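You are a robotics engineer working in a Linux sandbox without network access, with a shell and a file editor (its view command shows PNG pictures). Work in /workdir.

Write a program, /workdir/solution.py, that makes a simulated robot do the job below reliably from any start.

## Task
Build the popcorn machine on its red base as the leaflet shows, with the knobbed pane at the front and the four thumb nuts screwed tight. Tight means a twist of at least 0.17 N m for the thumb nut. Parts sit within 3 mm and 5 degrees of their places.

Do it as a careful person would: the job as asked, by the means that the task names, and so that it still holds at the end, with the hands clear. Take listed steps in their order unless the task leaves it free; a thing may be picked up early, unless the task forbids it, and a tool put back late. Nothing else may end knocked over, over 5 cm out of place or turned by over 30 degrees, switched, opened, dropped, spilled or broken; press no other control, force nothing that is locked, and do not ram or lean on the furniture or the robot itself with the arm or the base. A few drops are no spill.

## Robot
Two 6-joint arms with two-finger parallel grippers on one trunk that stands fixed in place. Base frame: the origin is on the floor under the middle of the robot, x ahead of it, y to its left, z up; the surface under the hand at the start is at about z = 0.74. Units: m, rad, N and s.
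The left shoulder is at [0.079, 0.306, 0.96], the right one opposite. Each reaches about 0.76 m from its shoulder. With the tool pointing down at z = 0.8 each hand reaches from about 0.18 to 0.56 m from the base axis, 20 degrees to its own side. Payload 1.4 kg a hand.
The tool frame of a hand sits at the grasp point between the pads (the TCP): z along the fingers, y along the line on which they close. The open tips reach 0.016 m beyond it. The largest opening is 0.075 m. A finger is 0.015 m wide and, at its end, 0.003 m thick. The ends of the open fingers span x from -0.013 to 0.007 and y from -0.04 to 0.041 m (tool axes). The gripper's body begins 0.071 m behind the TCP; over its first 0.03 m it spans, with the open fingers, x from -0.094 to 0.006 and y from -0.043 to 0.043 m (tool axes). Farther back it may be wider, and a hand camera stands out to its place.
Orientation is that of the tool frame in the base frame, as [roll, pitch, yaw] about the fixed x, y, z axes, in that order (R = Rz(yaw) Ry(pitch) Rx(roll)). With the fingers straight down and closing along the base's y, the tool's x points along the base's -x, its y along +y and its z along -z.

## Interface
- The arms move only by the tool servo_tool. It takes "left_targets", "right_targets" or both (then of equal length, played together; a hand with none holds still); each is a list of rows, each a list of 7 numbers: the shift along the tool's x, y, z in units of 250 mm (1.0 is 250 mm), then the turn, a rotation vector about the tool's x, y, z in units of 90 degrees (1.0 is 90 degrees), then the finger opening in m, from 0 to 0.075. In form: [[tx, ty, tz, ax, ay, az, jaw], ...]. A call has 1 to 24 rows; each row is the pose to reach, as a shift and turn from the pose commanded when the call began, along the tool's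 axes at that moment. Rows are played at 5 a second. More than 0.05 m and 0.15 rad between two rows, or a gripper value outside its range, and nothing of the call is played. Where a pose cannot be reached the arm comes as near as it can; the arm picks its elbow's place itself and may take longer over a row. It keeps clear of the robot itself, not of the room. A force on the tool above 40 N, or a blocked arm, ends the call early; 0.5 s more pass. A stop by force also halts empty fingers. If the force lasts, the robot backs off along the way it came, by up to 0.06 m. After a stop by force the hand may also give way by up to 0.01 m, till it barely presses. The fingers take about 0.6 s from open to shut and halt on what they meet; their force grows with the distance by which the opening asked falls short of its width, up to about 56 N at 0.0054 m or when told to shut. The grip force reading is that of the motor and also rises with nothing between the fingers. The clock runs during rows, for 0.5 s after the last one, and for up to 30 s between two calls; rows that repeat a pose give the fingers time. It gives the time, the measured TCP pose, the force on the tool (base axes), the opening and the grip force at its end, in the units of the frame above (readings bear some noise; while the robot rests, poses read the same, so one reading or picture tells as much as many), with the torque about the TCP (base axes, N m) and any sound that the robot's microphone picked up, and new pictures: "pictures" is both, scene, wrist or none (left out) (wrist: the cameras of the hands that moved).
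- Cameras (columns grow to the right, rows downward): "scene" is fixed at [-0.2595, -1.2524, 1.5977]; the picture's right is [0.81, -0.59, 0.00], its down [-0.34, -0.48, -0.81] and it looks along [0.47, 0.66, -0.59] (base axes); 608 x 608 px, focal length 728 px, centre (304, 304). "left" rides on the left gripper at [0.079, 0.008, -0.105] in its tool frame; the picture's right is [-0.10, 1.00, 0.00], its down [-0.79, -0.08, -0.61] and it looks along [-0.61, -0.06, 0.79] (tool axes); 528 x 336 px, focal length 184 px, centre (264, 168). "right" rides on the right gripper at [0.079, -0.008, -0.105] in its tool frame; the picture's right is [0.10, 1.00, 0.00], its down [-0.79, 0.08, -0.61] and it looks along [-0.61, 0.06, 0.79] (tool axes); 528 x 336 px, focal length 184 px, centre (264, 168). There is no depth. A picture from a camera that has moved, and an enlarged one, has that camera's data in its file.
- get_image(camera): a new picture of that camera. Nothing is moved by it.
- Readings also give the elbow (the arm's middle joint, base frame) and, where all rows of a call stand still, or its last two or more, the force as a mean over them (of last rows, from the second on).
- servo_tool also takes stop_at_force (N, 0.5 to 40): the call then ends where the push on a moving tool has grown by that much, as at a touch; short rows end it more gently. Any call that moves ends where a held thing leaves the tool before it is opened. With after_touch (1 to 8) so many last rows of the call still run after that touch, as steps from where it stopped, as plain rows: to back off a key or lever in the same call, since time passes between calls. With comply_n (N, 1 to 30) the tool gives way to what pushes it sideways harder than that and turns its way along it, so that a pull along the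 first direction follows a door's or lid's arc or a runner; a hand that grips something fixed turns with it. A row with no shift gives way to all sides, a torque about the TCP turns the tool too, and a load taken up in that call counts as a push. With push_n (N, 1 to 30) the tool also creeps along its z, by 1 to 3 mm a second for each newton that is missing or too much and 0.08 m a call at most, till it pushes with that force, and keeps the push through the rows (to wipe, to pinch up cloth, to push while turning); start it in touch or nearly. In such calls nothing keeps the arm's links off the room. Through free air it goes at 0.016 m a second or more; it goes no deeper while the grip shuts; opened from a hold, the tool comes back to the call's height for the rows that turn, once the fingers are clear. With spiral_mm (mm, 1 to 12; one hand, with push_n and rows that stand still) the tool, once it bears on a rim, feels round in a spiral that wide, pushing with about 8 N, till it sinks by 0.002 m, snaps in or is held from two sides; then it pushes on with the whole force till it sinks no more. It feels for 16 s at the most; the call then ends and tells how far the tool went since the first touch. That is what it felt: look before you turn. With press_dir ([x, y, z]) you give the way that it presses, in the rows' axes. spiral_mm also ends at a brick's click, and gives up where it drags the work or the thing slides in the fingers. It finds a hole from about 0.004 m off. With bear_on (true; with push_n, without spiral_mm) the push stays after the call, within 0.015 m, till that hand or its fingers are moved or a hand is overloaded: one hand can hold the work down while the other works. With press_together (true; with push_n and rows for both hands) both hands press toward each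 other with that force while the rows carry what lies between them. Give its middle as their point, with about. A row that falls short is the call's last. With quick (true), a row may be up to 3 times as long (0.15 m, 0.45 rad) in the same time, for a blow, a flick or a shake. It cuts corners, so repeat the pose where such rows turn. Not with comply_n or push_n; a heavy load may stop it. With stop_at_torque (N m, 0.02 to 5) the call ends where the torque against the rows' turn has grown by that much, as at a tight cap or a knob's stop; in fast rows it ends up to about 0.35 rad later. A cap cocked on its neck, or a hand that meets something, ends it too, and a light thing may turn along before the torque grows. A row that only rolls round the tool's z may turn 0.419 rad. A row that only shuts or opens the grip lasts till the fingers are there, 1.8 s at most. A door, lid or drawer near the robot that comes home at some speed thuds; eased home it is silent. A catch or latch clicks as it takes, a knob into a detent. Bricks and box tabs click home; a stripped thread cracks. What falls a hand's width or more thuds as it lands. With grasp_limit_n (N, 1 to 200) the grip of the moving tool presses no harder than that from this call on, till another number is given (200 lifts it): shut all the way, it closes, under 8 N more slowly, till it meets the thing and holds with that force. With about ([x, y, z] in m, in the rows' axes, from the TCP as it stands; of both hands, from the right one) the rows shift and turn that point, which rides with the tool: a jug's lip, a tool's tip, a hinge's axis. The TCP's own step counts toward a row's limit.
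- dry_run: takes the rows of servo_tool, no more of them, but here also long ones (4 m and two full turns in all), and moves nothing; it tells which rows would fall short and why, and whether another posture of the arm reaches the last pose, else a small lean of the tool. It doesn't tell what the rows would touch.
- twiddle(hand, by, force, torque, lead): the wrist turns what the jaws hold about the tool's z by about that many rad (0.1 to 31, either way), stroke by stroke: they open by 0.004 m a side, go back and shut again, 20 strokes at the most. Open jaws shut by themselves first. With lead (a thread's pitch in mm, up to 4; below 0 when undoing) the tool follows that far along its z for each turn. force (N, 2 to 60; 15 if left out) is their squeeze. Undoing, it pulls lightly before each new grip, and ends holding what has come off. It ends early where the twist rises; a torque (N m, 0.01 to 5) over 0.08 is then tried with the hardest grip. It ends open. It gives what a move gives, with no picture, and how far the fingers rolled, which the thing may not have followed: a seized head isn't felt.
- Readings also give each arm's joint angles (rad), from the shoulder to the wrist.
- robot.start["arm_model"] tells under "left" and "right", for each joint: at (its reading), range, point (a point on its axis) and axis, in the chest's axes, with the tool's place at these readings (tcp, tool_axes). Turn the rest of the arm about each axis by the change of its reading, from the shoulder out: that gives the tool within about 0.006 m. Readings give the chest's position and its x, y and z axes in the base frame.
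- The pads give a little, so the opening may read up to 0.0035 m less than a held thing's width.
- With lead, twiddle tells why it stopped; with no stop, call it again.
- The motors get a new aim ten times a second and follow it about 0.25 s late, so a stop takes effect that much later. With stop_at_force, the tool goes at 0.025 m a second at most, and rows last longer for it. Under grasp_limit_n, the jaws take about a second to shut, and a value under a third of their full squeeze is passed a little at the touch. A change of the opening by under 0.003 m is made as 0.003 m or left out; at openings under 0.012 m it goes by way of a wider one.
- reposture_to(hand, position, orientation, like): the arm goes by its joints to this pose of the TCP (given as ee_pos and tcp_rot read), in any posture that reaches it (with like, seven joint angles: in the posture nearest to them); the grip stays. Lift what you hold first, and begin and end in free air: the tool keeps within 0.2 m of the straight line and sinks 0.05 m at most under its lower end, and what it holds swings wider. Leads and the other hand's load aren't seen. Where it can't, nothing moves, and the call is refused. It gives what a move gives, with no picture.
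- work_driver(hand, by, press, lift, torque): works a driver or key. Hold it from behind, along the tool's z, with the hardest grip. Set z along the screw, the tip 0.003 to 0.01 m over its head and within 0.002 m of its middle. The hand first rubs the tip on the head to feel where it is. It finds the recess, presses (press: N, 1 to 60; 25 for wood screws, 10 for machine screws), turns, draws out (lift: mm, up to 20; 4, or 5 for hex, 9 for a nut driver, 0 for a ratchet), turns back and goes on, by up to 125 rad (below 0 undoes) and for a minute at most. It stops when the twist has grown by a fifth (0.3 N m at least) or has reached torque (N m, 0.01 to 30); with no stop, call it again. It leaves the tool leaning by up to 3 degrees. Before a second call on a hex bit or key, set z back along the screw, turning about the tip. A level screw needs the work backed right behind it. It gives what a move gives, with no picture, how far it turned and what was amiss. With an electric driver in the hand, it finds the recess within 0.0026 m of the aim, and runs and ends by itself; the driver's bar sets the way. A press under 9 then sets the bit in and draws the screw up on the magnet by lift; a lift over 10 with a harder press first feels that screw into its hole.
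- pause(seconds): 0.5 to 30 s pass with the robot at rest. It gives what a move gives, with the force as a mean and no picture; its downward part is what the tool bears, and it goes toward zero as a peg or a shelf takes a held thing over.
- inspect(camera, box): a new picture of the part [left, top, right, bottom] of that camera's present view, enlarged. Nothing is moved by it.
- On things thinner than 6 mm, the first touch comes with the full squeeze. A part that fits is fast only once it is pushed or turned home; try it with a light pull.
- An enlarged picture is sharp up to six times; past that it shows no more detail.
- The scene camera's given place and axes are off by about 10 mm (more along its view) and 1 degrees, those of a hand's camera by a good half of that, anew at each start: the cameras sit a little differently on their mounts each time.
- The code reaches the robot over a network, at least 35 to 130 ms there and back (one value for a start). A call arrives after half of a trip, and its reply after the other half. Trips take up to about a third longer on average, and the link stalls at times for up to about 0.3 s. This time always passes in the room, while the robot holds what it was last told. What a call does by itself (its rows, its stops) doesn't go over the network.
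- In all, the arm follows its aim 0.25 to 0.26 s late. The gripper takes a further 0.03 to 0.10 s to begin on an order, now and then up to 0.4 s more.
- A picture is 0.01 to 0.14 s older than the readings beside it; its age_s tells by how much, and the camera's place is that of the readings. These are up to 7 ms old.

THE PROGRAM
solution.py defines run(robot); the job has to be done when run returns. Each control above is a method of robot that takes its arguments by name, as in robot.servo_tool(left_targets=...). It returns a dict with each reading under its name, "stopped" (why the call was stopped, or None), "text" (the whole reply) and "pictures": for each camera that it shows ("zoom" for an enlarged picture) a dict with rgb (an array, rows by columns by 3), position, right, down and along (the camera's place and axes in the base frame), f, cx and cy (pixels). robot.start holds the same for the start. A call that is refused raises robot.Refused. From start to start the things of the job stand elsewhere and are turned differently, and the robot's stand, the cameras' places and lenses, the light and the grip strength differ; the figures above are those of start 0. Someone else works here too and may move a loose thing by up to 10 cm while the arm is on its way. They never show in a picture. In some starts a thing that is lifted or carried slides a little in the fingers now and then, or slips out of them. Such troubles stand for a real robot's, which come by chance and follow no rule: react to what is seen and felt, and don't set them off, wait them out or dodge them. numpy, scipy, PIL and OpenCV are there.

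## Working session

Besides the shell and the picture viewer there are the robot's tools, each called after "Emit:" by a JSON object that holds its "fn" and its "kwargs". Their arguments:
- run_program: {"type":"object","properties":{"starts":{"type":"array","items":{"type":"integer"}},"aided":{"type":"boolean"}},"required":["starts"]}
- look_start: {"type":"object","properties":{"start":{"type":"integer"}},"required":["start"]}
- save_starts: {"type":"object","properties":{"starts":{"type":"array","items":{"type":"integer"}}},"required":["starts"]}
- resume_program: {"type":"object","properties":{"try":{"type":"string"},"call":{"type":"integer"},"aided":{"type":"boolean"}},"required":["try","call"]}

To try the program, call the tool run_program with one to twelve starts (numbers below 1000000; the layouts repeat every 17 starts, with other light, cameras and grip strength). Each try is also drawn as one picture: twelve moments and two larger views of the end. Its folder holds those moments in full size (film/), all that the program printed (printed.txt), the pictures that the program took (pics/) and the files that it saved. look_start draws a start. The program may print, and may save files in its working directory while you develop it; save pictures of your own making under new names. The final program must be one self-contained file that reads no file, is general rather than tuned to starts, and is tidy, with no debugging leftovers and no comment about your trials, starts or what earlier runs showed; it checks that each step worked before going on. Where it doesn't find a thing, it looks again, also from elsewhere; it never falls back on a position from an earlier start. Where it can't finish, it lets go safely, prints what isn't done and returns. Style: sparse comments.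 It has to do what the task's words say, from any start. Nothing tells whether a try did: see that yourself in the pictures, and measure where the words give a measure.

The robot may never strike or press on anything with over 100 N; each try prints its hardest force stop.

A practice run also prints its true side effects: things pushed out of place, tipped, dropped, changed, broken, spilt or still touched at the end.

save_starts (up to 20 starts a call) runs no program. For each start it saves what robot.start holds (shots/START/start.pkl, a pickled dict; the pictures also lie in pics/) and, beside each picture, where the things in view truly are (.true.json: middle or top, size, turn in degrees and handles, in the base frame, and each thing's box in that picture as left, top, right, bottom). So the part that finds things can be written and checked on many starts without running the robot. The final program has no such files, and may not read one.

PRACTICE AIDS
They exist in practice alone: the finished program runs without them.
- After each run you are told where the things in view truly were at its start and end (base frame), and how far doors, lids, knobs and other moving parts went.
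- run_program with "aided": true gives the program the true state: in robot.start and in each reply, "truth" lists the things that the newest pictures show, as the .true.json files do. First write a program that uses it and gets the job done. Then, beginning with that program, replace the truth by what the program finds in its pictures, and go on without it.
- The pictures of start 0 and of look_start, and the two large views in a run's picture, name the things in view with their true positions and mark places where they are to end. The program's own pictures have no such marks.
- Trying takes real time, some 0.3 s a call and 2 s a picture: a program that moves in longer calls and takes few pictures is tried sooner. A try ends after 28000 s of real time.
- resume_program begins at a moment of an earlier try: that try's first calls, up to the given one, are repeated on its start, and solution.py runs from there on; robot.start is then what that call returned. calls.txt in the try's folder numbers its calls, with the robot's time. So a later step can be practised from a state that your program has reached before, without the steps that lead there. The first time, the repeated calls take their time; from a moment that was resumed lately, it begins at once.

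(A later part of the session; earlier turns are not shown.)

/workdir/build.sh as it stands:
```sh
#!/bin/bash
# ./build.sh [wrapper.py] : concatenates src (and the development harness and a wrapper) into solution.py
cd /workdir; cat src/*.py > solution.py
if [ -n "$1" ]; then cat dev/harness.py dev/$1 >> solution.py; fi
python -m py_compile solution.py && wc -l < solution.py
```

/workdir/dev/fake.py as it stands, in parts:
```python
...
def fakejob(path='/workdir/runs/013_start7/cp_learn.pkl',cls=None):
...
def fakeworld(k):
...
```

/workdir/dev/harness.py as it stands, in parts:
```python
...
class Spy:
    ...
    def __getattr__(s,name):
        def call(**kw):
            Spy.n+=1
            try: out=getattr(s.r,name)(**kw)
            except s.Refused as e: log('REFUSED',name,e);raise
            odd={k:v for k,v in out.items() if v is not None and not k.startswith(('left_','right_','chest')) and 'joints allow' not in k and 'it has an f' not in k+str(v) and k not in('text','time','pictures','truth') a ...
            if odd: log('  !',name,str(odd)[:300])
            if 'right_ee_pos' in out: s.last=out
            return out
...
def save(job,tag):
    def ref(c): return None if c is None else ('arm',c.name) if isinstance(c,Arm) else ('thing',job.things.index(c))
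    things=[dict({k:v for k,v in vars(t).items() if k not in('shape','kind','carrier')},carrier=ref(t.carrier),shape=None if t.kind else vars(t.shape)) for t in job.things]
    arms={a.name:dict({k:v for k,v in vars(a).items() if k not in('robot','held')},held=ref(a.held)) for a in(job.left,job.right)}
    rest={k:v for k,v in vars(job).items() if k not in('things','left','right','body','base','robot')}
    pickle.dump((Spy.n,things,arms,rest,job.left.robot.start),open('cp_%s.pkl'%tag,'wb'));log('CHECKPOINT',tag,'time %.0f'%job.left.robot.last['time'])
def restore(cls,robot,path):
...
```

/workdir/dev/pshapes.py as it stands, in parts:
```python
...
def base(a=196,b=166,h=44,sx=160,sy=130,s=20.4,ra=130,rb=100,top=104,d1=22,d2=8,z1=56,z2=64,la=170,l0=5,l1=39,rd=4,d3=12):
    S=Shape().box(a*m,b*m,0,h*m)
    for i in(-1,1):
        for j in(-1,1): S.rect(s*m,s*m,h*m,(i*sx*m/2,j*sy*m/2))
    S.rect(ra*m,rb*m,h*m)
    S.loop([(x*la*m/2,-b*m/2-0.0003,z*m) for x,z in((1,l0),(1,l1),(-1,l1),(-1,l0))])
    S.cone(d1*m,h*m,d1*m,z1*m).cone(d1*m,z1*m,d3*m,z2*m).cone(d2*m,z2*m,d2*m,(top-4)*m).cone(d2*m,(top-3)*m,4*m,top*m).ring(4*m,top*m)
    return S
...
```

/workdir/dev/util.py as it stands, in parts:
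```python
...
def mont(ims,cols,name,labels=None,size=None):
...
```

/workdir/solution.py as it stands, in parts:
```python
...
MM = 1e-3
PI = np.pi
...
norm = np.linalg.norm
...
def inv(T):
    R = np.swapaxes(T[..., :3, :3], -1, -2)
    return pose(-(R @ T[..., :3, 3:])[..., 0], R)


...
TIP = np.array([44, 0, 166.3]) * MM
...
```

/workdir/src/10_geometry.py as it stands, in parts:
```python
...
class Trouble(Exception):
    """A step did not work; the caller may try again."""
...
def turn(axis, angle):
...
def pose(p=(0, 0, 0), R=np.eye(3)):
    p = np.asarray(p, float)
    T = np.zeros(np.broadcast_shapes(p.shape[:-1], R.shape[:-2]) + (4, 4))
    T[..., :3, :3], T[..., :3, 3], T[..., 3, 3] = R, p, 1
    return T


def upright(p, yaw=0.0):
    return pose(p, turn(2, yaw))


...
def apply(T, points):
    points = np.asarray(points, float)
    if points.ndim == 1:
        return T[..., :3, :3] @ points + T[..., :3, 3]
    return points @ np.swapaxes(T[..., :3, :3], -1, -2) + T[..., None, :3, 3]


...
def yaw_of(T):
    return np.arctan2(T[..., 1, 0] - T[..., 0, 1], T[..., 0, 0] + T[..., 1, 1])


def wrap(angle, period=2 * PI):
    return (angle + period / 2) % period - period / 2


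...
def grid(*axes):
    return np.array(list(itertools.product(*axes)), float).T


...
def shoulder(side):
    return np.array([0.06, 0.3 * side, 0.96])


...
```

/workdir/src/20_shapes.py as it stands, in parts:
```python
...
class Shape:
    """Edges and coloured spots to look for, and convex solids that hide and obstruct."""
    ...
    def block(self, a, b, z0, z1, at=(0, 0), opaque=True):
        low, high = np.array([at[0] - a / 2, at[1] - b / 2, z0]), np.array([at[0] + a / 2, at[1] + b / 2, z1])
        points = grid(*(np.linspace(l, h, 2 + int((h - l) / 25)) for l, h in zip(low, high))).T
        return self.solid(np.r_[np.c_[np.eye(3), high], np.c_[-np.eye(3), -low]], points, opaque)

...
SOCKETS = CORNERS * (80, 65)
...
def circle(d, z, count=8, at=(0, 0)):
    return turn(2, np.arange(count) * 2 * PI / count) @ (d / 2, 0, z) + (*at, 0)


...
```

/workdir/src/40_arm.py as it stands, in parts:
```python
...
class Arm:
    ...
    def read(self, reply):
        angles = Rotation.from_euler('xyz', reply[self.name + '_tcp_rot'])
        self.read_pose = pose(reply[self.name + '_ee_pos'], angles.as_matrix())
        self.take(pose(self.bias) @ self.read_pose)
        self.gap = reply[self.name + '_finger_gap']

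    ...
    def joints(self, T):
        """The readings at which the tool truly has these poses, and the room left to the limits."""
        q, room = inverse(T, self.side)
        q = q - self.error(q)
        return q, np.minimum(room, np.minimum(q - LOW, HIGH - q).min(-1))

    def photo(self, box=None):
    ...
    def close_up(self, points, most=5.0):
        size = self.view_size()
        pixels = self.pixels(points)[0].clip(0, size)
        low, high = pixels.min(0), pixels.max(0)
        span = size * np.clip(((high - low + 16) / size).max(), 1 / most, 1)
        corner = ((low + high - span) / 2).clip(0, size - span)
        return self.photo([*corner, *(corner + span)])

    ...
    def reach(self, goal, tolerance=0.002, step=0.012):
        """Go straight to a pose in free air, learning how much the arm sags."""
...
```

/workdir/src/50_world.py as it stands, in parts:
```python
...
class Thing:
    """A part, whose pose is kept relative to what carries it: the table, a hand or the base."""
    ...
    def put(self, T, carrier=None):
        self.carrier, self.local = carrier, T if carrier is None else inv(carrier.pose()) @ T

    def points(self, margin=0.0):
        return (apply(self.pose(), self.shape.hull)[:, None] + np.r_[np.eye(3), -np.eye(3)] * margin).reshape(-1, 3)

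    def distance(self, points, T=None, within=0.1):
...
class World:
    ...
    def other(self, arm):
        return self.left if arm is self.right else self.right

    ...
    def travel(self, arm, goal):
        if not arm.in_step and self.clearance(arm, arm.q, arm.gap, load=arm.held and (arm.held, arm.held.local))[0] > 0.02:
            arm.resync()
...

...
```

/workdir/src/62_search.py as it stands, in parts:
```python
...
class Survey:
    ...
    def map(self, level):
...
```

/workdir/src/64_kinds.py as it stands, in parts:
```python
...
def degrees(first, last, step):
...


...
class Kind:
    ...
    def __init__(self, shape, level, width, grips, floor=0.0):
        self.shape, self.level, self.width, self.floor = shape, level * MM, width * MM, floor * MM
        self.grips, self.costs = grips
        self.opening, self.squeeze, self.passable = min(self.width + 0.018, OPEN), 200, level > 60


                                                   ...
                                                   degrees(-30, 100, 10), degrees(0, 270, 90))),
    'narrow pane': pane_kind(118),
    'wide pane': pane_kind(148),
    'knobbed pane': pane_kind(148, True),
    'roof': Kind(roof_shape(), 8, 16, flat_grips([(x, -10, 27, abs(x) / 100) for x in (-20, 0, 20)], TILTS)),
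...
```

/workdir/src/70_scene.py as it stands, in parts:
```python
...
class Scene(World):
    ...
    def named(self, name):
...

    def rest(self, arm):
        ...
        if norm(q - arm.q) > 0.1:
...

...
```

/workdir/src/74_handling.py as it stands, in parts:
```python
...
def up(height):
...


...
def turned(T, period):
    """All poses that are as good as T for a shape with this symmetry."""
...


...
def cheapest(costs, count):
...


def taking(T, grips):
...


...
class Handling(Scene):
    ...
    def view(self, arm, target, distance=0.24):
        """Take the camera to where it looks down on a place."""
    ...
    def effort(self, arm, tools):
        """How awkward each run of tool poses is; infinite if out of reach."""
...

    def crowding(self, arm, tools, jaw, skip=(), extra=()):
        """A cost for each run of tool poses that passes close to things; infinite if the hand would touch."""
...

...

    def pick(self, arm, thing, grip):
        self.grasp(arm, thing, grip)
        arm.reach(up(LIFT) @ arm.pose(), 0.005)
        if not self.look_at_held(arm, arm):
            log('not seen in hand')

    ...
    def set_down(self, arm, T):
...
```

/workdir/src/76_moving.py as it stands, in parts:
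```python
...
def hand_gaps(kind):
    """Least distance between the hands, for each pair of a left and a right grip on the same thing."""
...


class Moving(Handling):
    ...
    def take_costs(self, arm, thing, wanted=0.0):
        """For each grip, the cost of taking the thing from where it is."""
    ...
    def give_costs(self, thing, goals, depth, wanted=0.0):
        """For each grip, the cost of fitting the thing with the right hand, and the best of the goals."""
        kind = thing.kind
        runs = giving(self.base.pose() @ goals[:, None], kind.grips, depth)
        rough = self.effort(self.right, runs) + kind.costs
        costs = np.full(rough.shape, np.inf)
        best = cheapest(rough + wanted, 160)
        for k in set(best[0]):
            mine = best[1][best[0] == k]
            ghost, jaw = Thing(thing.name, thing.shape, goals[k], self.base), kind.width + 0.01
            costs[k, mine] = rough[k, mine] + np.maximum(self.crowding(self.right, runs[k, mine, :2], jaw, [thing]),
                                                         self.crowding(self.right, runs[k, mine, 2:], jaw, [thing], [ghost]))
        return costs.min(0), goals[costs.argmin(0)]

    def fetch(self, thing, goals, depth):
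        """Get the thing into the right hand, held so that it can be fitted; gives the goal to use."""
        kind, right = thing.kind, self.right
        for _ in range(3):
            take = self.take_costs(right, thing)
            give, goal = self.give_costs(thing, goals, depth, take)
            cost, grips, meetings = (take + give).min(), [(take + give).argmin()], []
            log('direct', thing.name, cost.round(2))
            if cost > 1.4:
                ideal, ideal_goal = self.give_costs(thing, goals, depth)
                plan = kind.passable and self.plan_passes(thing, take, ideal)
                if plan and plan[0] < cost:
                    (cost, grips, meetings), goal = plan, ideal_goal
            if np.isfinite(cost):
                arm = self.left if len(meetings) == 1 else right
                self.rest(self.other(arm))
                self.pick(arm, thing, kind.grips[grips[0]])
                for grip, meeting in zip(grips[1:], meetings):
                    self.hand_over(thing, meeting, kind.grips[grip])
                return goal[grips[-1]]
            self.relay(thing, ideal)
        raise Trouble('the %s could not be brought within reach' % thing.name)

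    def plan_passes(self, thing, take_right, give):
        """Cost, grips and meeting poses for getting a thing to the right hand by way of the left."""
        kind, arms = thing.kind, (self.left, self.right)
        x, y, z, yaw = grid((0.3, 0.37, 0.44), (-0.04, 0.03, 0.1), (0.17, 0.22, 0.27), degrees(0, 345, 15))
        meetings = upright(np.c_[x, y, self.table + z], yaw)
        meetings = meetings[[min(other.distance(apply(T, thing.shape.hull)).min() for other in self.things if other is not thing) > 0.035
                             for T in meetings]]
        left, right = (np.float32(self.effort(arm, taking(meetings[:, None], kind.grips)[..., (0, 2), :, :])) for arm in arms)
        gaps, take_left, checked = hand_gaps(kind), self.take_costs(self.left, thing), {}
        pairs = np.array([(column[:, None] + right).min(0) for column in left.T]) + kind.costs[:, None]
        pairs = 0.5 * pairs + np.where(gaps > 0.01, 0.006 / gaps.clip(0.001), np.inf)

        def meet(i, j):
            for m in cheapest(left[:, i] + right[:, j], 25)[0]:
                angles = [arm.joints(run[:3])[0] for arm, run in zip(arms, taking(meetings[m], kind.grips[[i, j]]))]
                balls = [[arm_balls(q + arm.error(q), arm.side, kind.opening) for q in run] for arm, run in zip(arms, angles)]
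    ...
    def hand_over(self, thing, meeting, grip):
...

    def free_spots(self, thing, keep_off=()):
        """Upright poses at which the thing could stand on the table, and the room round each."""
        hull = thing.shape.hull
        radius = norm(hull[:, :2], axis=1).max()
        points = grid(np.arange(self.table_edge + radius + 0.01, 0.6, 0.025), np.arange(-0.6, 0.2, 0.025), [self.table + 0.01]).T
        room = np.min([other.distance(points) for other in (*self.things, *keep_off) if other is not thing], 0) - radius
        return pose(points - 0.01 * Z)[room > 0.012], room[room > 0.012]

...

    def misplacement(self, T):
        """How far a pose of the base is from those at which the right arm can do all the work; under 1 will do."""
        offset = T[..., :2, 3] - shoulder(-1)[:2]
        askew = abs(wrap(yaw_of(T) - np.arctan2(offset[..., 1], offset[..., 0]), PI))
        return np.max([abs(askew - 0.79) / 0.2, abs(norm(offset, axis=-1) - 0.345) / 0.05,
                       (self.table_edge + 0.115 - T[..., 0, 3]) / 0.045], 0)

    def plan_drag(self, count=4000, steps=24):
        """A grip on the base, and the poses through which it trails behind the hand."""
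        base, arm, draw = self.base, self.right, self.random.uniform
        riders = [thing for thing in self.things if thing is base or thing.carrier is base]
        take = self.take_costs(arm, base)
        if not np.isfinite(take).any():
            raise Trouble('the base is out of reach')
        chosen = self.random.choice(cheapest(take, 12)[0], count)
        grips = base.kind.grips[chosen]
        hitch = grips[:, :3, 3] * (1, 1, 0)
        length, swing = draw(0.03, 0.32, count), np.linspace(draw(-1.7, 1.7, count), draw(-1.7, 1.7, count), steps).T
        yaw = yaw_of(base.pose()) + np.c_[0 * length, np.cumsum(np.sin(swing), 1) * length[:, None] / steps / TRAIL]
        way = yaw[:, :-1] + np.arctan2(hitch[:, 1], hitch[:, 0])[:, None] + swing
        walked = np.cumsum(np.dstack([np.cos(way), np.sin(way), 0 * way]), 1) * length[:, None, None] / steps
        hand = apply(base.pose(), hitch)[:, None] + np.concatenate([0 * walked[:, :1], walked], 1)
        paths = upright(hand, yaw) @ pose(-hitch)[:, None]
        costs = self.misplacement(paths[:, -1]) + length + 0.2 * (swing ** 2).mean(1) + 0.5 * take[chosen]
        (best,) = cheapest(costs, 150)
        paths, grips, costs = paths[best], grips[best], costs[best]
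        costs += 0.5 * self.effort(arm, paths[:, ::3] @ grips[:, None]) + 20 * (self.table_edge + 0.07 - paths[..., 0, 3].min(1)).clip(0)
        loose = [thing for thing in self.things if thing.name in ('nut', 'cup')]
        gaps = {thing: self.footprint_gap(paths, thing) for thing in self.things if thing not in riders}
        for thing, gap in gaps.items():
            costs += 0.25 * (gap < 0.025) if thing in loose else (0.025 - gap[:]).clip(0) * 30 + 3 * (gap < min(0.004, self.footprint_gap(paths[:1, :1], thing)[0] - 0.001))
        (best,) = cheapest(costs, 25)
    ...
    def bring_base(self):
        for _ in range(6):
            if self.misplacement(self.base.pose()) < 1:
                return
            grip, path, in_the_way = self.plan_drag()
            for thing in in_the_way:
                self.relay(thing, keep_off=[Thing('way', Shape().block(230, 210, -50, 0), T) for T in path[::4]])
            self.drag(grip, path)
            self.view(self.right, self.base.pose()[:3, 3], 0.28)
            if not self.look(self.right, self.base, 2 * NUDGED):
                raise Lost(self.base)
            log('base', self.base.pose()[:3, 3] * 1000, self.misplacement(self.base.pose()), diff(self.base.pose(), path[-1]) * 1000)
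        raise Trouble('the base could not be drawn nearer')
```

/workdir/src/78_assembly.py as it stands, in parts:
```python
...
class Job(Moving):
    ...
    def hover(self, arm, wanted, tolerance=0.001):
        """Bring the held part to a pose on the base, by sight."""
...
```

```bash
cd /workdir && sed -i 's/best = cheapest(rough + wanted, 160)/best = cheapest(rough + wanted, 600)/' src/76_moving.py && cat > dev/t25.py <<'EOF'
exec(open('/workdir/dev/fake.py').read())
def log(*a): print('   ',*a)
np.set_printoptions(precision=1,linewidth=250)
job=fakejob('/workdir/runs/022_start7/cp_drag.pkl')
posts=sorted(job.named('post'),key=lambda t:t.pose()[0,3])
S=sorted(SOCKETS,key=lambda s:-norm(apply(job.base.pose(),np.r_[s,0]*MM)-shoulder(-1)))
for p,s in zip(posts,S):
    goals=turned(upright(np.r_[s,-27]*MM),p.shape.period)
    ideal,_=job.give_costs(p,goals,27*MM)
    print('socket',s,'give (z x tilt -30..100)');print(ideal.reshape(4,4,14).min(1))
    print('take left');print(job.take_costs(job.left,p).reshape(4,4,14).min(1))
    p.carrier,p.local=job.base,goals[0]
g=hand_gaps(p.kind).reshape(4,4,14,4,4,14)*1000
np.set_printoptions(precision=0)
for zl,zr in((3,1),(3,0),(1,3),(0,3),(0,2)):
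    print('left z',zl,'right z',zr,'rows: left tilt 20..80; cols: right tilt 20..80 for headings 90,180,270')
    print(np.hstack([g[zl,0,5:12:2,zr,h,5:12:2] for h in(1,2,3)]))
EOF
python dev/t25.py
```

```text
socket [-80  65] give (z x tilt -30..100)
[[inf inf inf inf inf inf inf inf inf inf inf inf inf inf]
 [inf inf inf inf inf inf inf 0.6 0.6 0.7 0.8 inf inf inf]
 [inf inf inf inf 0.5 0.4 0.4 0.5 0.5 0.6 0.7 0.8 inf inf]
 [inf inf inf inf 1.1 0.5 0.5 0.5 0.6 0.6 0.7 0.8 1.1 inf]]
take left
[[0.7 0.9 inf inf inf inf inf inf inf 0.8 1.1 inf inf inf]
 [0.6 0.6 inf inf inf inf inf 0.6 0.6 0.6 0.8 inf inf inf]
 [0.6 0.6 0.5 0.4 0.2 0.2 0.3 0.3 0.4 0.5 0.7 1.2 inf inf]
 [0.7 0.6 0.6 0.6 0.3 0.3 0.3 0.4 0.4 0.5 0.7 1.1 inf inf]]
socket [-80 -65] give (z x tilt -30..100)
[[0.9 1.1 inf inf inf inf inf inf inf 0.9 1.  inf inf inf]
 [0.9 0.9 inf inf inf inf inf 0.6 0.6 0.6 0.9 inf inf inf]
 [0.8 0.8 0.7 0.4 0.3 0.3 0.4 0.4 0.5 0.6 0.7 1.2 inf inf]
 [0.8 0.8 0.9 0.6 0.4 0.4 0.4 0.5 0.5 0.6 0.7 0.9 inf inf]]
take left
[[0.7 0.9 inf inf inf inf inf inf inf 0.7 0.7 inf inf inf]
 [0.7 0.7 inf inf inf inf inf 0.5 0.5 0.5 0.6 2.2 inf inf]
 [0.7 0.6 0.6 0.7 0.3 0.3 0.3 0.3 0.4 0.5 0.6 0.7 inf inf]
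 [0.8 0.8 0.8 1.2 0.4 0.3 0.3 0.4 0.4 0.5 0.6 0.7 inf inf]]
socket [80 65] give (z x tilt -30..100)
[[0.9 1.1 inf inf inf inf inf inf inf 0.9 1.  1.5 inf inf]
 [0.8 0.8 inf inf inf inf inf 0.6 0.6 0.7 0.8 1.4 inf inf]
 [0.8 0.8 0.6 0.4 0.3 0.3 0.4 0.4 0.5 0.6 0.7 0.9 inf inf]
 [0.8 0.8 0.9 0.5 0.4 0.4 0.4 0.5 0.5 0.6 0.7 0.9 inf inf]]
take left
[[1.1 1.2 inf inf inf inf inf inf inf 0.7 inf inf inf inf]
 [1.7 2.  inf inf inf inf inf 0.5 0.5 0.5 0.6 inf inf inf]
 [inf inf inf inf inf 0.5 0.3 0.3 0.4 0.4 0.5 0.6 inf inf]
 [inf inf inf inf inf 0.7 0.4 0.4 0.4 0.5 0.5 0.6 inf inf]]
socket [ 80 -65] give (z x tilt -30..100)
[[1.1 1.7 inf inf inf inf inf inf inf 1.  1.1 1.8 inf inf]
 [1.  0.6 inf inf inf inf inf 0.7 0.7 0.8 1.  1.7 inf inf]
 [1.  0.6 0.4 0.3 0.3 0.4 0.4 0.5 0.6 0.7 0.9 1.6 inf inf]
 [1.  1.  0.6 0.4 0.4 0.4 0.5 0.5 0.6 0.7 0.9 1.6 inf inf]]
take left
[[inf inf inf inf inf inf inf inf inf 0.7 inf inf inf inf]
 [inf inf inf inf inf inf inf 0.6 0.5 0.5 0.6 inf inf inf]
 [inf inf inf inf inf inf 0.9 0.4 0.4 0.4 0.5 0.6 inf inf]
 [inf inf inf inf inf inf inf 0.5 0.4 0.5 0.5 0.6 0.9 inf]]
left z 3 right z 1 rows: left tilt 20..80; cols: right tilt 20..80 for headings 90,180,270
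[[-44. -38. -17.  -9. -50. -30. -24. -12. -44. -38. -17.  -9.]
 [-42. -39. -19. -14. -40. -26. -17.  -2. -42. -39. -19. -14.]
 [-22. -35. -19. -14. -28. -23.  -9.  -3. -22. -35. -19. -14.]
 [-16. -19. -17. -12. -21. -16.  -5.  -1. -16. -19. -17. -12.]]
left z 3 right z 0 rows: left tilt 20..80; cols: right tilt 20..80 for headings 90,180,270
[[-39. -32. -16.   3. -43. -19. -14.   3. -39. -32. -16.   3.]
 [-33. -30. -17.   3. -31. -17.  -8.   5. -33. -30. -17.   3.]
 [-27. -28. -17.  -4. -17. -18.  -6.   5. -27. -28. -17.  -4.]
 [-21. -27. -17. -11. -26. -14.  -5.   6. -21. -27. -17. -11.]]
left z 1 right z 3 rows: left tilt 20..80; cols: right tilt 20..80 for headings 90,180,270
[[-44. -42. -22. -16. -50. -40. -28. -21. -44. -42. -22. -16.]
 [-38. -39. -35. -19. -30. -26. -23. -16. -38. -39. -35. -19.]
 [-17. -19. -19. -17. -24. -17.  -9.  -5. -17. -19. -19. -17.]
 [ -9. -14. -14. -12. -12.  -2.  -3.  -1.  -9. -14. -14. -12.]]
left z 0 right z 3 rows: left tilt 20..80; cols: right tilt 20..80 for headings 90,180,270
[[-39. -33. -27. -21. -43. -31. -17. -26. -39. -33. -27. -21.]
 [-32. -30. -28. -27. -19. -17. -18. -14. -32. -30. -28. -27.]
 [-16. -17. -17. -17. -14.  -8.  -6.  -5. -16. -17. -17. -17.]
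 [  3.   3.  -4. -11.   3.   5.   5.   6.   3.   3.  -4. -11.]]
left z 0 right z 2 rows: left tilt 20..80; cols: right tilt 20..80 for headings 90,180,270
[[-47. -33. -23. -18. -56. -45. -22. -25. -47. -33. -23. -18.]
 [-37. -31. -31. -22. -27. -22. -19. -16. -37. -31. -31. -22.]
 [-18. -19. -19. -17. -19. -15.  -9.  -6. -18. -19. -19. -17.]
 [ -5.  -9. -13. -13.  -5.  -0.   1.   0.  -5.  -9. -13. -13.]]
```

```bash
cd /workdir && cat > dev/t26.py <<'EOF'
exec(open('/workdir/dev/fake.py').read())
import cv2
ims=[]
for k in range(17):
    job=fakeworld(k);im=np.full((300,400,3),255,np.uint8)
    px=lambda p:np.int32(np.c_[(0.45-p[...,1].ravel())*320,(0.95-p[...,0].ravel())*320])
    for t in job.things:
        cv2.polylines(im,[cv2.convexHull(px(t.points()))],True,(200,0,0) if t.name in('base','roof') else (0,0,0),1,cv2.LINE_AA)
        if t.name in('base','roof'): cv2.polylines(im,[px(apply(t.pose(),[(0,0,0),(0,-.08,0)]))],False,(0,150,0),1)
    for s in(1,-1): cv2.circle(im,tuple(px(shoulder(s))[0].tolist()),5,(0,0,255),-1)
    cv2.circle(im,tuple(px(shoulder(-1))[0].tolist()),int(.345*320),(150,150,255),1)
    cv2.polylines(im,[px(np.array([(job.table_edge,.5),(job.table_edge,-.9)]))],False,(99,99,99),1)
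    cv2.putText(im,str(k),(4,20),0,.7,(0,0,0),2);cv2.rectangle(im,(0,0),(399,299),(0,0,0),1);ims.append(im)
mont(ims,5,'x')
EOF
python dev/t26.py
```

```text
(no output)
```

View /workdir/tmp/x.png

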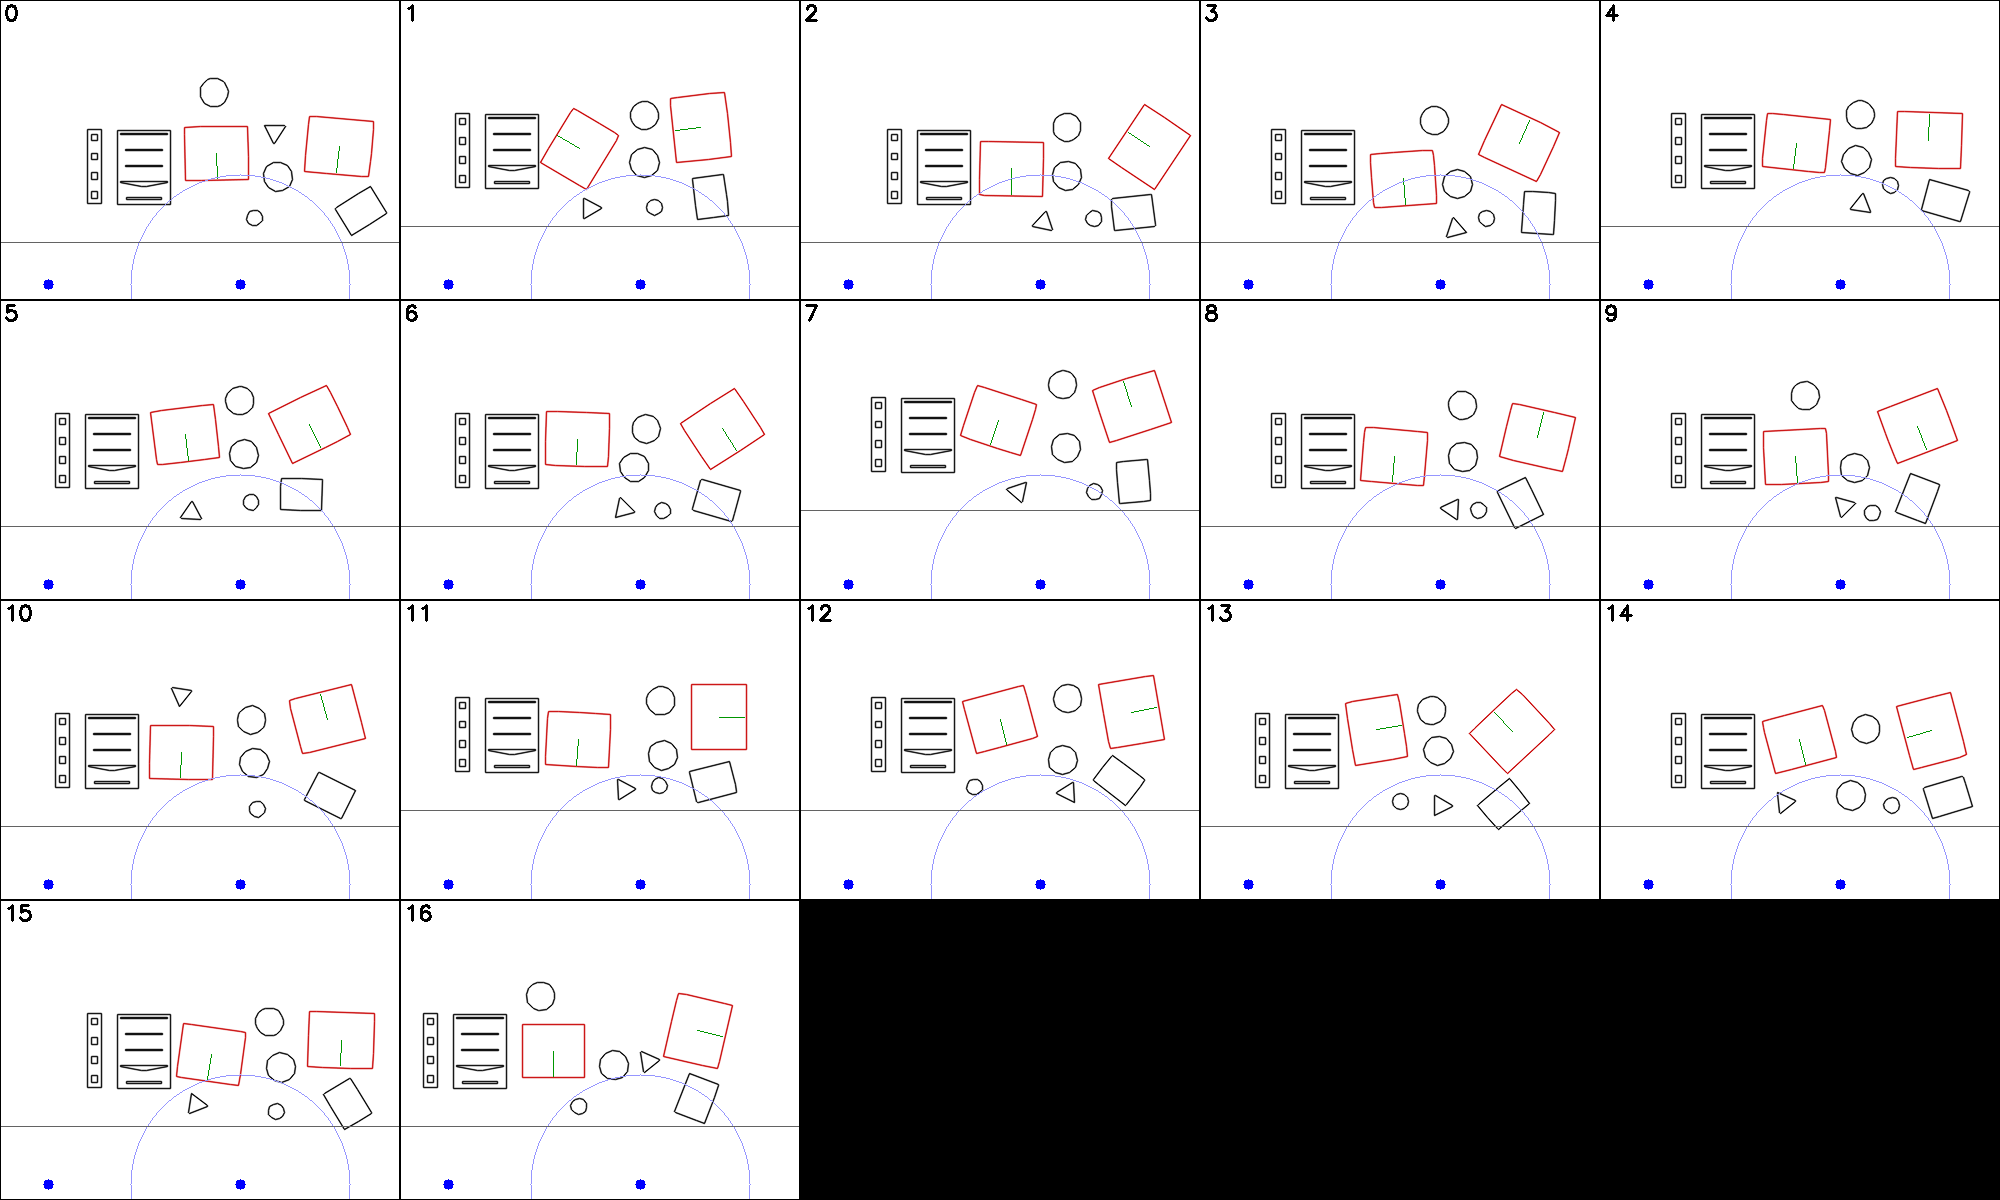

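```bash
cd /workdir && python - <<'EOF'
p='/workdir/src/76_moving.py';s=open(p).read()
a=s.index('    def fetch');b=s.index('    def plan_passes')
s=s[:a]+'''    def fetch(self, thing, goals, depth):
        """Get the thing into the right hand, held so that it can be fitted; gives the goal to use."""
        kind, right = thing.kind, self.right
        for relays in range(3):
            take = self.take_costs(right, thing)
            give, goal = self.give_costs(thing, goals, depth, take)
            cost, grips, meetings = (take + give).min(), [(take + give).argmin()], []
            log('direct', thing.name, cost.round(2))
            if cost > 1.6 + relays:
                ideal, ideal_goal = self.give_costs(thing, goals, depth)
                plan = self.plan_passes(thing, take, ideal) if kind.passable else self.plan_relay(thing, ideal)
                if plan and plan[0] < cost + 0.6:
                    if not kind.passable:
                        self.relay(thing, *plan[1:])
                        continue
                    (cost, grips, meetings), goal = plan, ideal_goal
            if not np.isfinite(cost):
                break
            self.pick(self.left if len(meetings) == 1 else right, thing, kind.grips[grips[0]])
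            for grip, meeting in zip(grips[1:], meetings):
                self.hand_over(thing, meeting, kind.grips[grip])
            return goal[grips[-1]]
        raise Trouble('the %s could not be brought within reach' % thing.name)

'''+s[b:]
a=s.index('    def free_spots');b=s.index('    def misplacement')
s=s[:a]+'''    def plan_relay(self, thing, give, keep_off=()):
        """Cost, arm, grip and free place for setting a thing down where the right hand can take it well."""
        kind, draw, plans = thing.kind, self.random.uniform, []
        radius = norm(thing.shape.hull[:, :2], axis=1).max()
        points = np.c_[draw(self.table_edge + radius + 0.01, 0.62, 6000), draw(-0.7, 0.15, 6000), [self.table + 0.01] * 6000]
        room = np.min([other.distance(points) for other in (*self.things, *keep_off) if other is not thing], 0) - radius
        (free,) = cheapest(np.where(room > 0.014, draw(size=6000), np.inf), 1500)
        spots = upright(points[free] - 0.01 * Z, draw(-PI, PI, len(free)))
        (seconds,) = cheapest(give + draw(0, 0.15, len(give)), 24)
        onward = (self.effort(self.right, taking(spots[:, None], kind.grips[seconds])[..., 2:, :, :]) + give[seconds]).min(1, initial=np.inf)
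        spots, rough = spots[np.isfinite(onward)], (onward + 0.01 / room[free].clip(0, 0.05))[np.isfinite(onward)]
        for arm in (self.right, self.left):
            take = self.take_costs(arm, thing)
            (firsts,) = cheapest(take + draw(0, 0.15, len(take)), 16)
            runs = taking(spots[:, None], kind.grips[firsts])
            costs = self.effort(arm, runs[..., ::2, :, :]) + take[firsts] + rough[:, None]
            for s, k in zip(*cheapest(costs, 60)):
                plans.append((costs[s, k] + self.crowding(arm, runs[s, k:k + 1], kind.opening, [thing])[0], arm, kind.grips[firsts[k]], spots[s]))
        for cost, arm, grip, spot in sorted(plans, key=lambda plan: plan[0])[:30]:
            runs, ghost = taking(spot, kind.grips[seconds]), Thing(thing.name, thing.shape, spot)
            if np.isfinite(cost + (self.effort(self.right, runs) + self.crowding(self.right, runs[:, :3], kind.opening, [thing], [ghost])).min()):
                log('relay', thing.name, arm.name, cost.round(2), spot[:3, 3] * 1000, grip[:3, 3] * 1000, grip[:3, 2])
                return cost, arm, grip, spot
        return None

    def relay(self, thing, arm, grip, spot):
        self.pick(arm, thing, grip)
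        self.set_down(arm, spot)

'''+s[b:]
s=s.replace('''        return np.max([abs(askew - 0.79) / 0.2, abs(norm(offset, axis=-1) - 0.345) / 0.05,
                       (self.table_edge + 0.115 - T[..., 0, 3]) / 0.045], 0)
''','''        lane = norm(T[..., None, :2, 3] - self.lane(), axis=-1).min(-1, initial=1)
        return np.max([abs(askew - 0.79) / 0.2, abs(norm(offset, axis=-1) - 0.345) / 0.05,
                       (self.table_edge + 0.115 - T[..., 0, 3]) / 0.045, (0.21 - lane) / 0.04], 0)

    def lane(self):
        """Places that the right arm has to pass to take panes that the left cannot reach."""
        points = np.zeros((0, 2))
        for thing in self.things:
            if thing.kind and thing.kind.passable and thing.carrier is None:
                runs = taking(thing.pose(), thing.kind.grips)
                if self.effort(self.left, runs).min() > 1:
                    wrist = apply(runs[self.effort(self.right, runs).argmin(), 0], -TIP)
                    points = np.r_[points, np.linspace(shoulder(-1), wrist, 20)[:, :2]]
        return points
''')
s=s.replace('''            for thing in in_the_way:
                self.relay(thing, keep_off=[Thing('way', Shape().block(230, 210, -50, 0), T) for T in path[::4]])
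''','''            for thing in in_the_way:
                plan = self.plan_relay(thing, thing.kind.costs, [Thing('way', Shape().block(230, 210, -50, 0), T) for T in path[::4]])
                if plan:
                    self.relay(thing, *plan[1:])
''')
s=s.replace("length, swing = draw(0.03, 0.32, count)","length, swing = draw(0.03, 0.38, count)")
open(p,'w').write(s)
p='/workdir/src/74_handling.py';s=open(p).read()
s=s.replace('''    def pick(self, arm, thing, grip):
''','''    def pick(self, arm, thing, grip):
        self.rest(self.other(arm))
''')
open(p,'w').write(s)
p='/workdir/src/64_kinds.py';s=open(p).read()
s=s.replace("200, level > 60","200, level > 60 and width < 5")
open(p,'w').write(s)
EOF
cat > dev/t22.py <<'EOF'
exec(open('/workdir/dev/fake.py').read())
np.set_printoptions(precision=1)
def plan(job,thing,goals,depth):
    take=job.take_costs(job.right,thing);give,goal=job.give_costs(thing,goals,depth*MM,take);cost=(take+give).min();how='d'
    if cost>1.6:
        ideal,_=job.give_costs(thing,goals,depth*MM)
        p=job.plan_passes(thing,take,ideal) if thing.kind.passable else job.plan_relay(thing,ideal)
        if p and p[0]<cost+.6: cost=p[0];how='p%d'%len(p[2]) if thing.kind.passable else 'r'+p[1].name[0]
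    thing.carrier,thing.local=job.base,goals[0]
    return '%s %s%.1f'%(thing.name[:4],how+':',cost)
for k in map(int,sys.argv[1:]):
    job=fakeworld(k);out=[];t0=time.time()
    for name,z,d in (('pan',-4,58.5),('heater',-1.5,56),('pot',20.5,34),('stirrer',23.5,31),('lid',64.5,4)):
        thing=job.named(name)[0];out.append(plan(job,thing,turned(pose((0,0,z*MM)),thing.shape.period),d))
    try:
        for _ in range(3):
            if job.misplacement(job.base.pose())>=1:
                g,path,way=job.plan_drag();job.base.put(path[-1]);out.append('DRAG %.0f mis %.1f'%(norm(path[-1,:3,3]-path[0,:3,3])*1000,job.misplacement(path[-1])))
    except Trouble as e: out.append(str(e))
    posts=sorted(job.named('post'),key=lambda t:t.pose()[0,3]);nar=sorted(job.named('narrow pane'),key=lambda t:t.pose()[0,3])
    S=sorted(SOCKETS,key=lambda s:-norm(apply(job.base.pose(),np.r_[s,0]*MM)-shoulder(-1)))
    for thing,at,yaw,depth in [(p,(*s,-27),0,27) for p,s in zip(posts,S)]+[(nar[0],(80,0,0),PI/2,130),(nar[1],(-80,0,0),PI/2,130),(job.named('wide pane')[0],(0,65,0),0,130),(job.named('knobbed pane')[0],(0,-65,0),0,130),(job.named('roof')[0],(0,0,130),0,17),(job.named('sign')[0],(0,-10,143),0,15)]:
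        out.append(plan(job,thing,turned(upright(np.array(at)*MM,yaw),thing.shape.period),depth))
    print(k,' '.join(out),'t%.0f'%(time.time()-t0),flush=True)
EOF
export OMP_NUM_THREADS=1; (python dev/t22.py 0 1 2 3 4 5 6 7 > tmp/a.txt 2>&1 &  python dev/t22.py 8 9 10 11 12 13 14 15 16 > tmp/b.txt 2>&1; wait); cat tmp/a.txt tmp/b.txt
```

```text
0 pan d:0.9 heat d:0.6 pot d:1.0 stir d:0.6 lid d:0.7 DRAG 87 mis 0.3 post d:0.8 post d:0.9 post d:1.3 post rl:1.0 narr d:0.9 narr d:1.1 wide d:1.2 knob d:1.0 roof rr:2.0 sign d:0.8 t4
1 pan d:0.8 heat d:0.6 pot d:0.7 stir d:0.6 lid d:0.8 DRAG 126 mis 0.1 post d:1.2 post rl:0.9 post rl:0.9 post rl:1.0 narr d:1.1 narr d:1.6 wide p2:3.5 knob d:1.1 roof d:1.0 sign d:0.9 t11
2 pan d:0.8 heat d:0.5 pot d:0.7 stir d:0.7 lid d:0.7 DRAG 212 mis 0.1 post d:0.8 post d:0.9 post d:1.3 post rl:1.0 narr d:1.0 narr d:1.0 wide d:1.2 knob d:inf roof rr:2.3 sign p1:2.9 t10
3 pan d:0.8 heat d:0.5 pot d:0.7 stir d:0.8 lid d:0.7 DRAG 137 mis 0.0 post d:0.9 post d:1.2 post rl:0.9 post rl:0.9 narr d:1.0 narr d:1.0 wide d:1.3 knob d:inf roof rr:2.0 sign p1:2.5 t9
4 pan d:0.9 heat d:0.6 pot d:0.7 stir d:0.6 lid d:0.8 DRAG 127 mis 0.1 post d:1.1 post rl:0.9 post rl:0.9 post rl:1.0 narr d:1.0 narr d:1.4 wide p1:2.6 knob d:0.9 roof d:1.2 sign d:0.9 t8
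5 pan d:1.0 heat d:0.8 pot d:0.8 stir d:0.7 lid d:0.9 DRAG 176 mis 0.1 post d:1.2 post rl:0.9 post rl:0.9 post rl:1.0 narr d:1.1 narr d:1.6 wide p2:3.5 knob d:1.0 roof rr:2.0 sign d:0.8 t10
6 pan d:1.0 heat d:0.8 pot d:0.7 stir d:0.7 lid d:0.9 DRAG 156 mis 0.1 post d:1.2 post rl:0.9 post rl:0.9 post rl:1.0 narr d:1.1 narr d:1.6 wide p2:3.5 knob d:0.9 roof rr:1.9 sign d:0.8 t9
7 pan d:1.1 heat d:0.8 pot d:0.9 stir d:0.7 lid d:0.9 DRAG 358 mis 1.0 post d:1.2 post rl:0.9 post rl:1.0 post rl:1.0 narr d:1.4 narr p1:2.5 wide p2:4.3 knob d:inf roof rr:2.7 sign d:inf t13
8 pan d:0.8 heat d:0.6 pot d:0.7 stir d:0.6 lid d:0.7 DRAG 229 mis 0.1 post d:1.1 post d:1.5 post rl:0.9 post rl:1.0 narr d:1.1 narr d:1.3 wide p1:2.5 knob d:inf roof rr:3.0 sign p1:2.8 t15
9 pan d:0.8 heat d:0.6 pot d:0.9 stir d:0.6 lid d:0.7 DRAG 77 mis 0.1 post d:1.1 post rl:0.9 post rl:0.9 post rl:1.0 narr d:1.4 narr d:1.4 wide p1:2.5 knob d:0.9 roof rr:2.0 sign d:1.4 t7
10 pan d:0.9 heat d:0.6 pot d:0.7 stir d:1.4 lid d:0.7 DRAG 114 mis 0.1 post d:1.2 post rl:0.9 post rl:0.9 post rl:1.0 narr d:1.1 narr d:1.6 wide p2:3.5 knob d:1.0 roof d:1.2 sign d:0.9 t10
11 pan d:0.9 heat d:0.7 pot d:0.8 stir d:0.6 lid d:0.9 DRAG 325 mis 1.4 DRAG 31 mis 1.0 DRAG 25 mis 0.8 post d:1.4 post rl:0.9 post rl:1.0 post rl:1.0 narr d:1.6 narr p1:3.4 wide p2:4.1 knob d:inf roof d:1.2 sign p1:2.9 t12
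12 pan d:1.2 heat d:0.8 pot d:0.8 stir d:0.7 lid d:0.9 DRAG 328 mis 0.8 post d:1.2 post rl:0.9 post rl:1.0 post rl:1.0 narr d:1.5 narr p1:2.6 wide p2:4.2 knob d:inf roof d:1.2 sign p1:3.2 t13
13 pan d:1.0 heat d:0.8 pot d:0.8 stir d:0.8 lid d:0.9 DRAG 180 mis 0.2 post d:1.2 post rl:0.9 post rl:0.9 post rl:1.0 narr d:1.2 narr d:1.6 wide p2:3.6 knob d:inf roof rr:1.9 sign p1:2.5 t13
14 pan d:0.9 heat d:0.6 pot d:0.7 stir d:0.6 lid d:0.9 DRAG 125 mis 0.0 post d:1.1 post d:1.5 post rl:0.9 post rl:1.0 narr d:1.1 narr d:1.3 wide p1:2.5 knob d:inf roof rr:2.1 sign p1:2.8 t10
15 pan d:0.9 heat d:0.6 pot d:0.7 stir d:0.5 lid d:0.7 DRAG 77 mis 0.1 post d:0.9 post d:1.2 post d:1.4 post rl:1.0 narr d:1.0 narr d:1.3 wide p1:2.4 knob d:0.9 roof rr:2.1 sign d:1.5 t6
16 pan d:0.8 heat d:0.7 pot rl:1.6 stir d:0.6 lid d:0.9 DRAG 371 mis 1.6 DRAG 35 mis 0.9 post rl:0.9 post rl:0.9 post rl:0.9 post rl:0.9 narr p1:2.4 narr p1:2.6 wide p2:4.0 knob d:inf roof d:1.4 sign p1:2.4 t16
```

```bash
cd /workdir && python - <<'EOF'
p='/workdir/src/76_moving.py';s=open(p).read()
s=s.replace('''        x, y, z, yaw = grid((0.3, 0.37, 0.44), (-0.04, 0.03, 0.1), (0.17, 0.22, 0.27), degrees(0, 345, 15))
        meetings = upright(np.c_[x, y, self.table + z], yaw)
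        meetings = meetings[[min(other.distance(apply(T, thing.shape.hull)).min() for other in self.things if other is not thing) > 0.035
                             for T in meetings]]
''','''        x, y, z, yaw, roll = grid((0.33, 0.42), (-0.02, 0.07), (0.23, 0.3), degrees(0, 340, 20), (-PI / 2, 0, PI / 2))
        meetings = pose(np.c_[x, y, self.table + z], turn(2, yaw) @ turn(0, roll)) @ up(-kind.level / 2)
        points = apply(meetings, thing.shape.hull)
        meetings = meetings[np.min([other.distance(points).min(1) for other in self.things if other is not thing], 0) > 0.035]
''')
s=s.replace('''        askew = abs(wrap(yaw_of(T) - np.arctan2(offset[..., 1], offset[..., 0]), PI))
''','''        askew = abs(wrap(yaw_of(T) - np.arctan2(offset[..., 1], offset[..., 0])))
''').replace("np.max([abs(askew - 0.79) / 0.2, abs","np.max([abs(abs(askew - PI / 2) - PI / 4) / 0.2, 0.75 * (askew < PI / 2), abs")
s=s.replace("draw(0.03, 0.38, count)","draw(0.03, 0.45, count)").replace("costs = self.misplacement(paths[:, -1]) + length","costs = 1.5 * self.misplacement(paths[:, -1]).clip(0.25) + length")
open(p,'w').write(s)
EOF
export OMP_NUM_THREADS=1; (python dev/t22.py 0 1 2 3 4 5 6 7 > tmp/a.txt 2>&1 &  python dev/t22.py 8 9 10 11 12 13 14 15 16 > tmp/b.txt 2>&1; wait); cat tmp/a.txt tmp/b.txt | sed 's/pan d.*lid d:...//'
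```

```text
0  DRAG 83 mis 0.2 post d:0.8 post d:0.9 post d:1.3 post rl:1.0 narr d:0.8 narr d:1.2 wide d:1.3 knob d:1.0 roof rr:2.1 sign d:0.9 t4
1  DRAG 110 mis 0.2 post d:1.2 post rl:0.9 post rl:0.9 post rl:1.0 narr d:1.2 narr d:1.6 wide p2:3.5 knob d:1.1 roof d:1.0 sign d:1.0 t9
2  DRAG 120 mis 0.3 post d:0.8 post d:0.9 post d:1.2 post rl:1.0 narr d:0.8 narr d:1.1 wide d:1.3 knob d:0.8 roof d:1.0 sign d:0.7 t4
3  DRAG 72 mis 0.6 post d:0.9 post d:1.2 post rl:0.9 post rl:0.9 narr d:0.8 narr d:1.1 wide d:1.4 knob d:0.9 roof rr:2.0 sign d:0.8 t5
4  DRAG 132 mis 0.3 post d:1.1 post rl:0.9 post rl:0.9 post rl:1.0 narr d:1.0 narr d:1.4 wide p1:2.6 knob d:0.9 roof d:1.2 sign d:0.9 t6
5  DRAG 159 mis 0.3 post d:1.2 post rl:0.9 post rl:0.9 post rl:1.0 narr d:1.1 narr d:1.7 wide p2:3.5 knob d:0.9 roof rr:2.0 sign d:0.8 t7
6  DRAG 159 mis 0.4 post d:1.2 post rl:0.9 post rl:0.9 post rl:1.0 narr d:1.1 narr d:1.7 wide p2:3.5 knob d:0.9 roof rr:1.9 sign d:0.9 t7
7  DRAG 327 mis 0.8 post d:1.2 post rl:0.9 post rl:1.0 post rl:1.0 narr d:1.4 narr p1:2.6 wide p2:4.3 knob p2:3.6 roof rr:3.0 sign p1:3.1 t11
8  DRAG 176 mis 0.2 post d:1.1 post rl:0.9 post rl:0.9 post rl:1.0 narr d:1.0 narr d:1.4 wide p1:2.6 knob d:0.9 roof rr:2.1 sign d:0.8 t8
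9  DRAG 88 mis 0.3 post d:1.1 post rl:0.9 post rl:0.9 post rl:1.0 narr d:1.2 narr d:1.4 wide p1:2.7 knob d:0.9 roof rr:2.0 sign d:1.0 t6
10  DRAG 119 mis 0.3 post d:1.2 post rl:0.9 post rl:0.9 post rl:1.0 narr d:1.1 narr d:1.6 wide p2:3.6 knob d:1.0 roof d:1.2 sign d:0.8 t8
11  DRAG 318 mis 1.0 DRAG 19 mis 0.9 post d:1.5 post rl:0.9 post rl:0.9 post rl:1.0 narr d:1.6 narr p1:3.5 wide p2:4.2 knob d:1.1 roof rr:2.2 sign d:0.9 t7
12  DRAG 323 mis 0.8 post d:1.2 post rl:0.9 post rl:1.0 post rl:1.0 narr d:1.5 narr p1:2.6 wide p2:4.3 knob p2:3.6 roof d:1.1 sign p1:2.7 t11
13  DRAG 157 mis 0.8 post d:1.2 post rl:0.9 post rl:0.9 post rl:1.0 narr d:1.2 narr d:1.6 wide p2:3.5 knob p2:3.6 roof rr:1.9 sign p1:2.5 t8
14  DRAG 118 mis 0.2 post d:1.1 post rl:0.9 post rl:0.9 post rl:1.0 narr d:1.0 narr d:1.4 wide p1:2.6 knob d:0.9 roof d:1.1 sign d:1.1 t6
15  DRAG 167 mis 0.2 post d:0.9 post d:1.2 post d:1.4 post rl:1.0 narr d:1.0 narr d:1.2 wide p1:2.4 knob d:0.9 roof rr:2.2 sign d:0.8 t5
16  DRAG 345 mis 1.6 DRAG 222 mis 1.0 post rl:1.0 post rl:0.9 post rl:0.9 post rl:0.9 narr p1:2.3 narr p1:2.6 wide p2:4.0 knob p2:3.9 roof d:1.5 sign p1:2.2 t10
```

```bash
cd /workdir && sed -i "s/if k not in('camera','stops so far')/XX/; s/k not in('camera','stops so far')/k not in('camera','stops so far','taken')/" dev/harness.py && cat >> dev/harness.py <<'EOF'
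def shot(name,*pics): cv2.imwrite(name+'.png',np.hstack([p.rgb[::-1,::-1,::-1] for p in pics]))
def guarded(path,body):
    def run(robot):
        robot=Spy(robot);job=restore(Job,robot,'/workdir/runs/'+path) if path else Job(robot)
        try: body(job,robot)
        except Exception: log(traceback.format_exc())
    return run
EOF
cat > dev/w_a.py <<'EOF'
def body(job,robot):
    arm=job.right
    post=sorted(job.named('post'),key=lambda t:t.pose()[0,3])[0]
    s=sorted(SOCKETS,key=lambda s:-norm(apply(job.base.pose(),np.r_[s,0]*MM)-shoulder(-1)))[0]
    goal=job.fetch(post,turned(pose(np.r_[s,-27]*MM),PI/2),.027)
    log('grip',inv(post.local)[:3,3]*1000,inv(post.local)[:3,2],arm.gap)
    job.travel(arm,arm.joints(job.base.pose()@up(.045)@goal@inv(post.local))[0])
    job.hover(arm,up(.033)@goal,.002)
    foot=apply(post.pose(),grid((-.015,.015),(-.015,.015),(-.015,.01)).T)
    a=arm.close_up(foot,6)
    job.view(job.left,post.pose()[:3,3],.25)
    b=job.left.close_up(foot,6);c=job.left.photo()
    shot('foot',a,b,c)
    save(job,'hover')
run=guarded('022_start7/cp_drag.pkl',body)
EOF
./build.sh w_a.py
```

```text
1781
```

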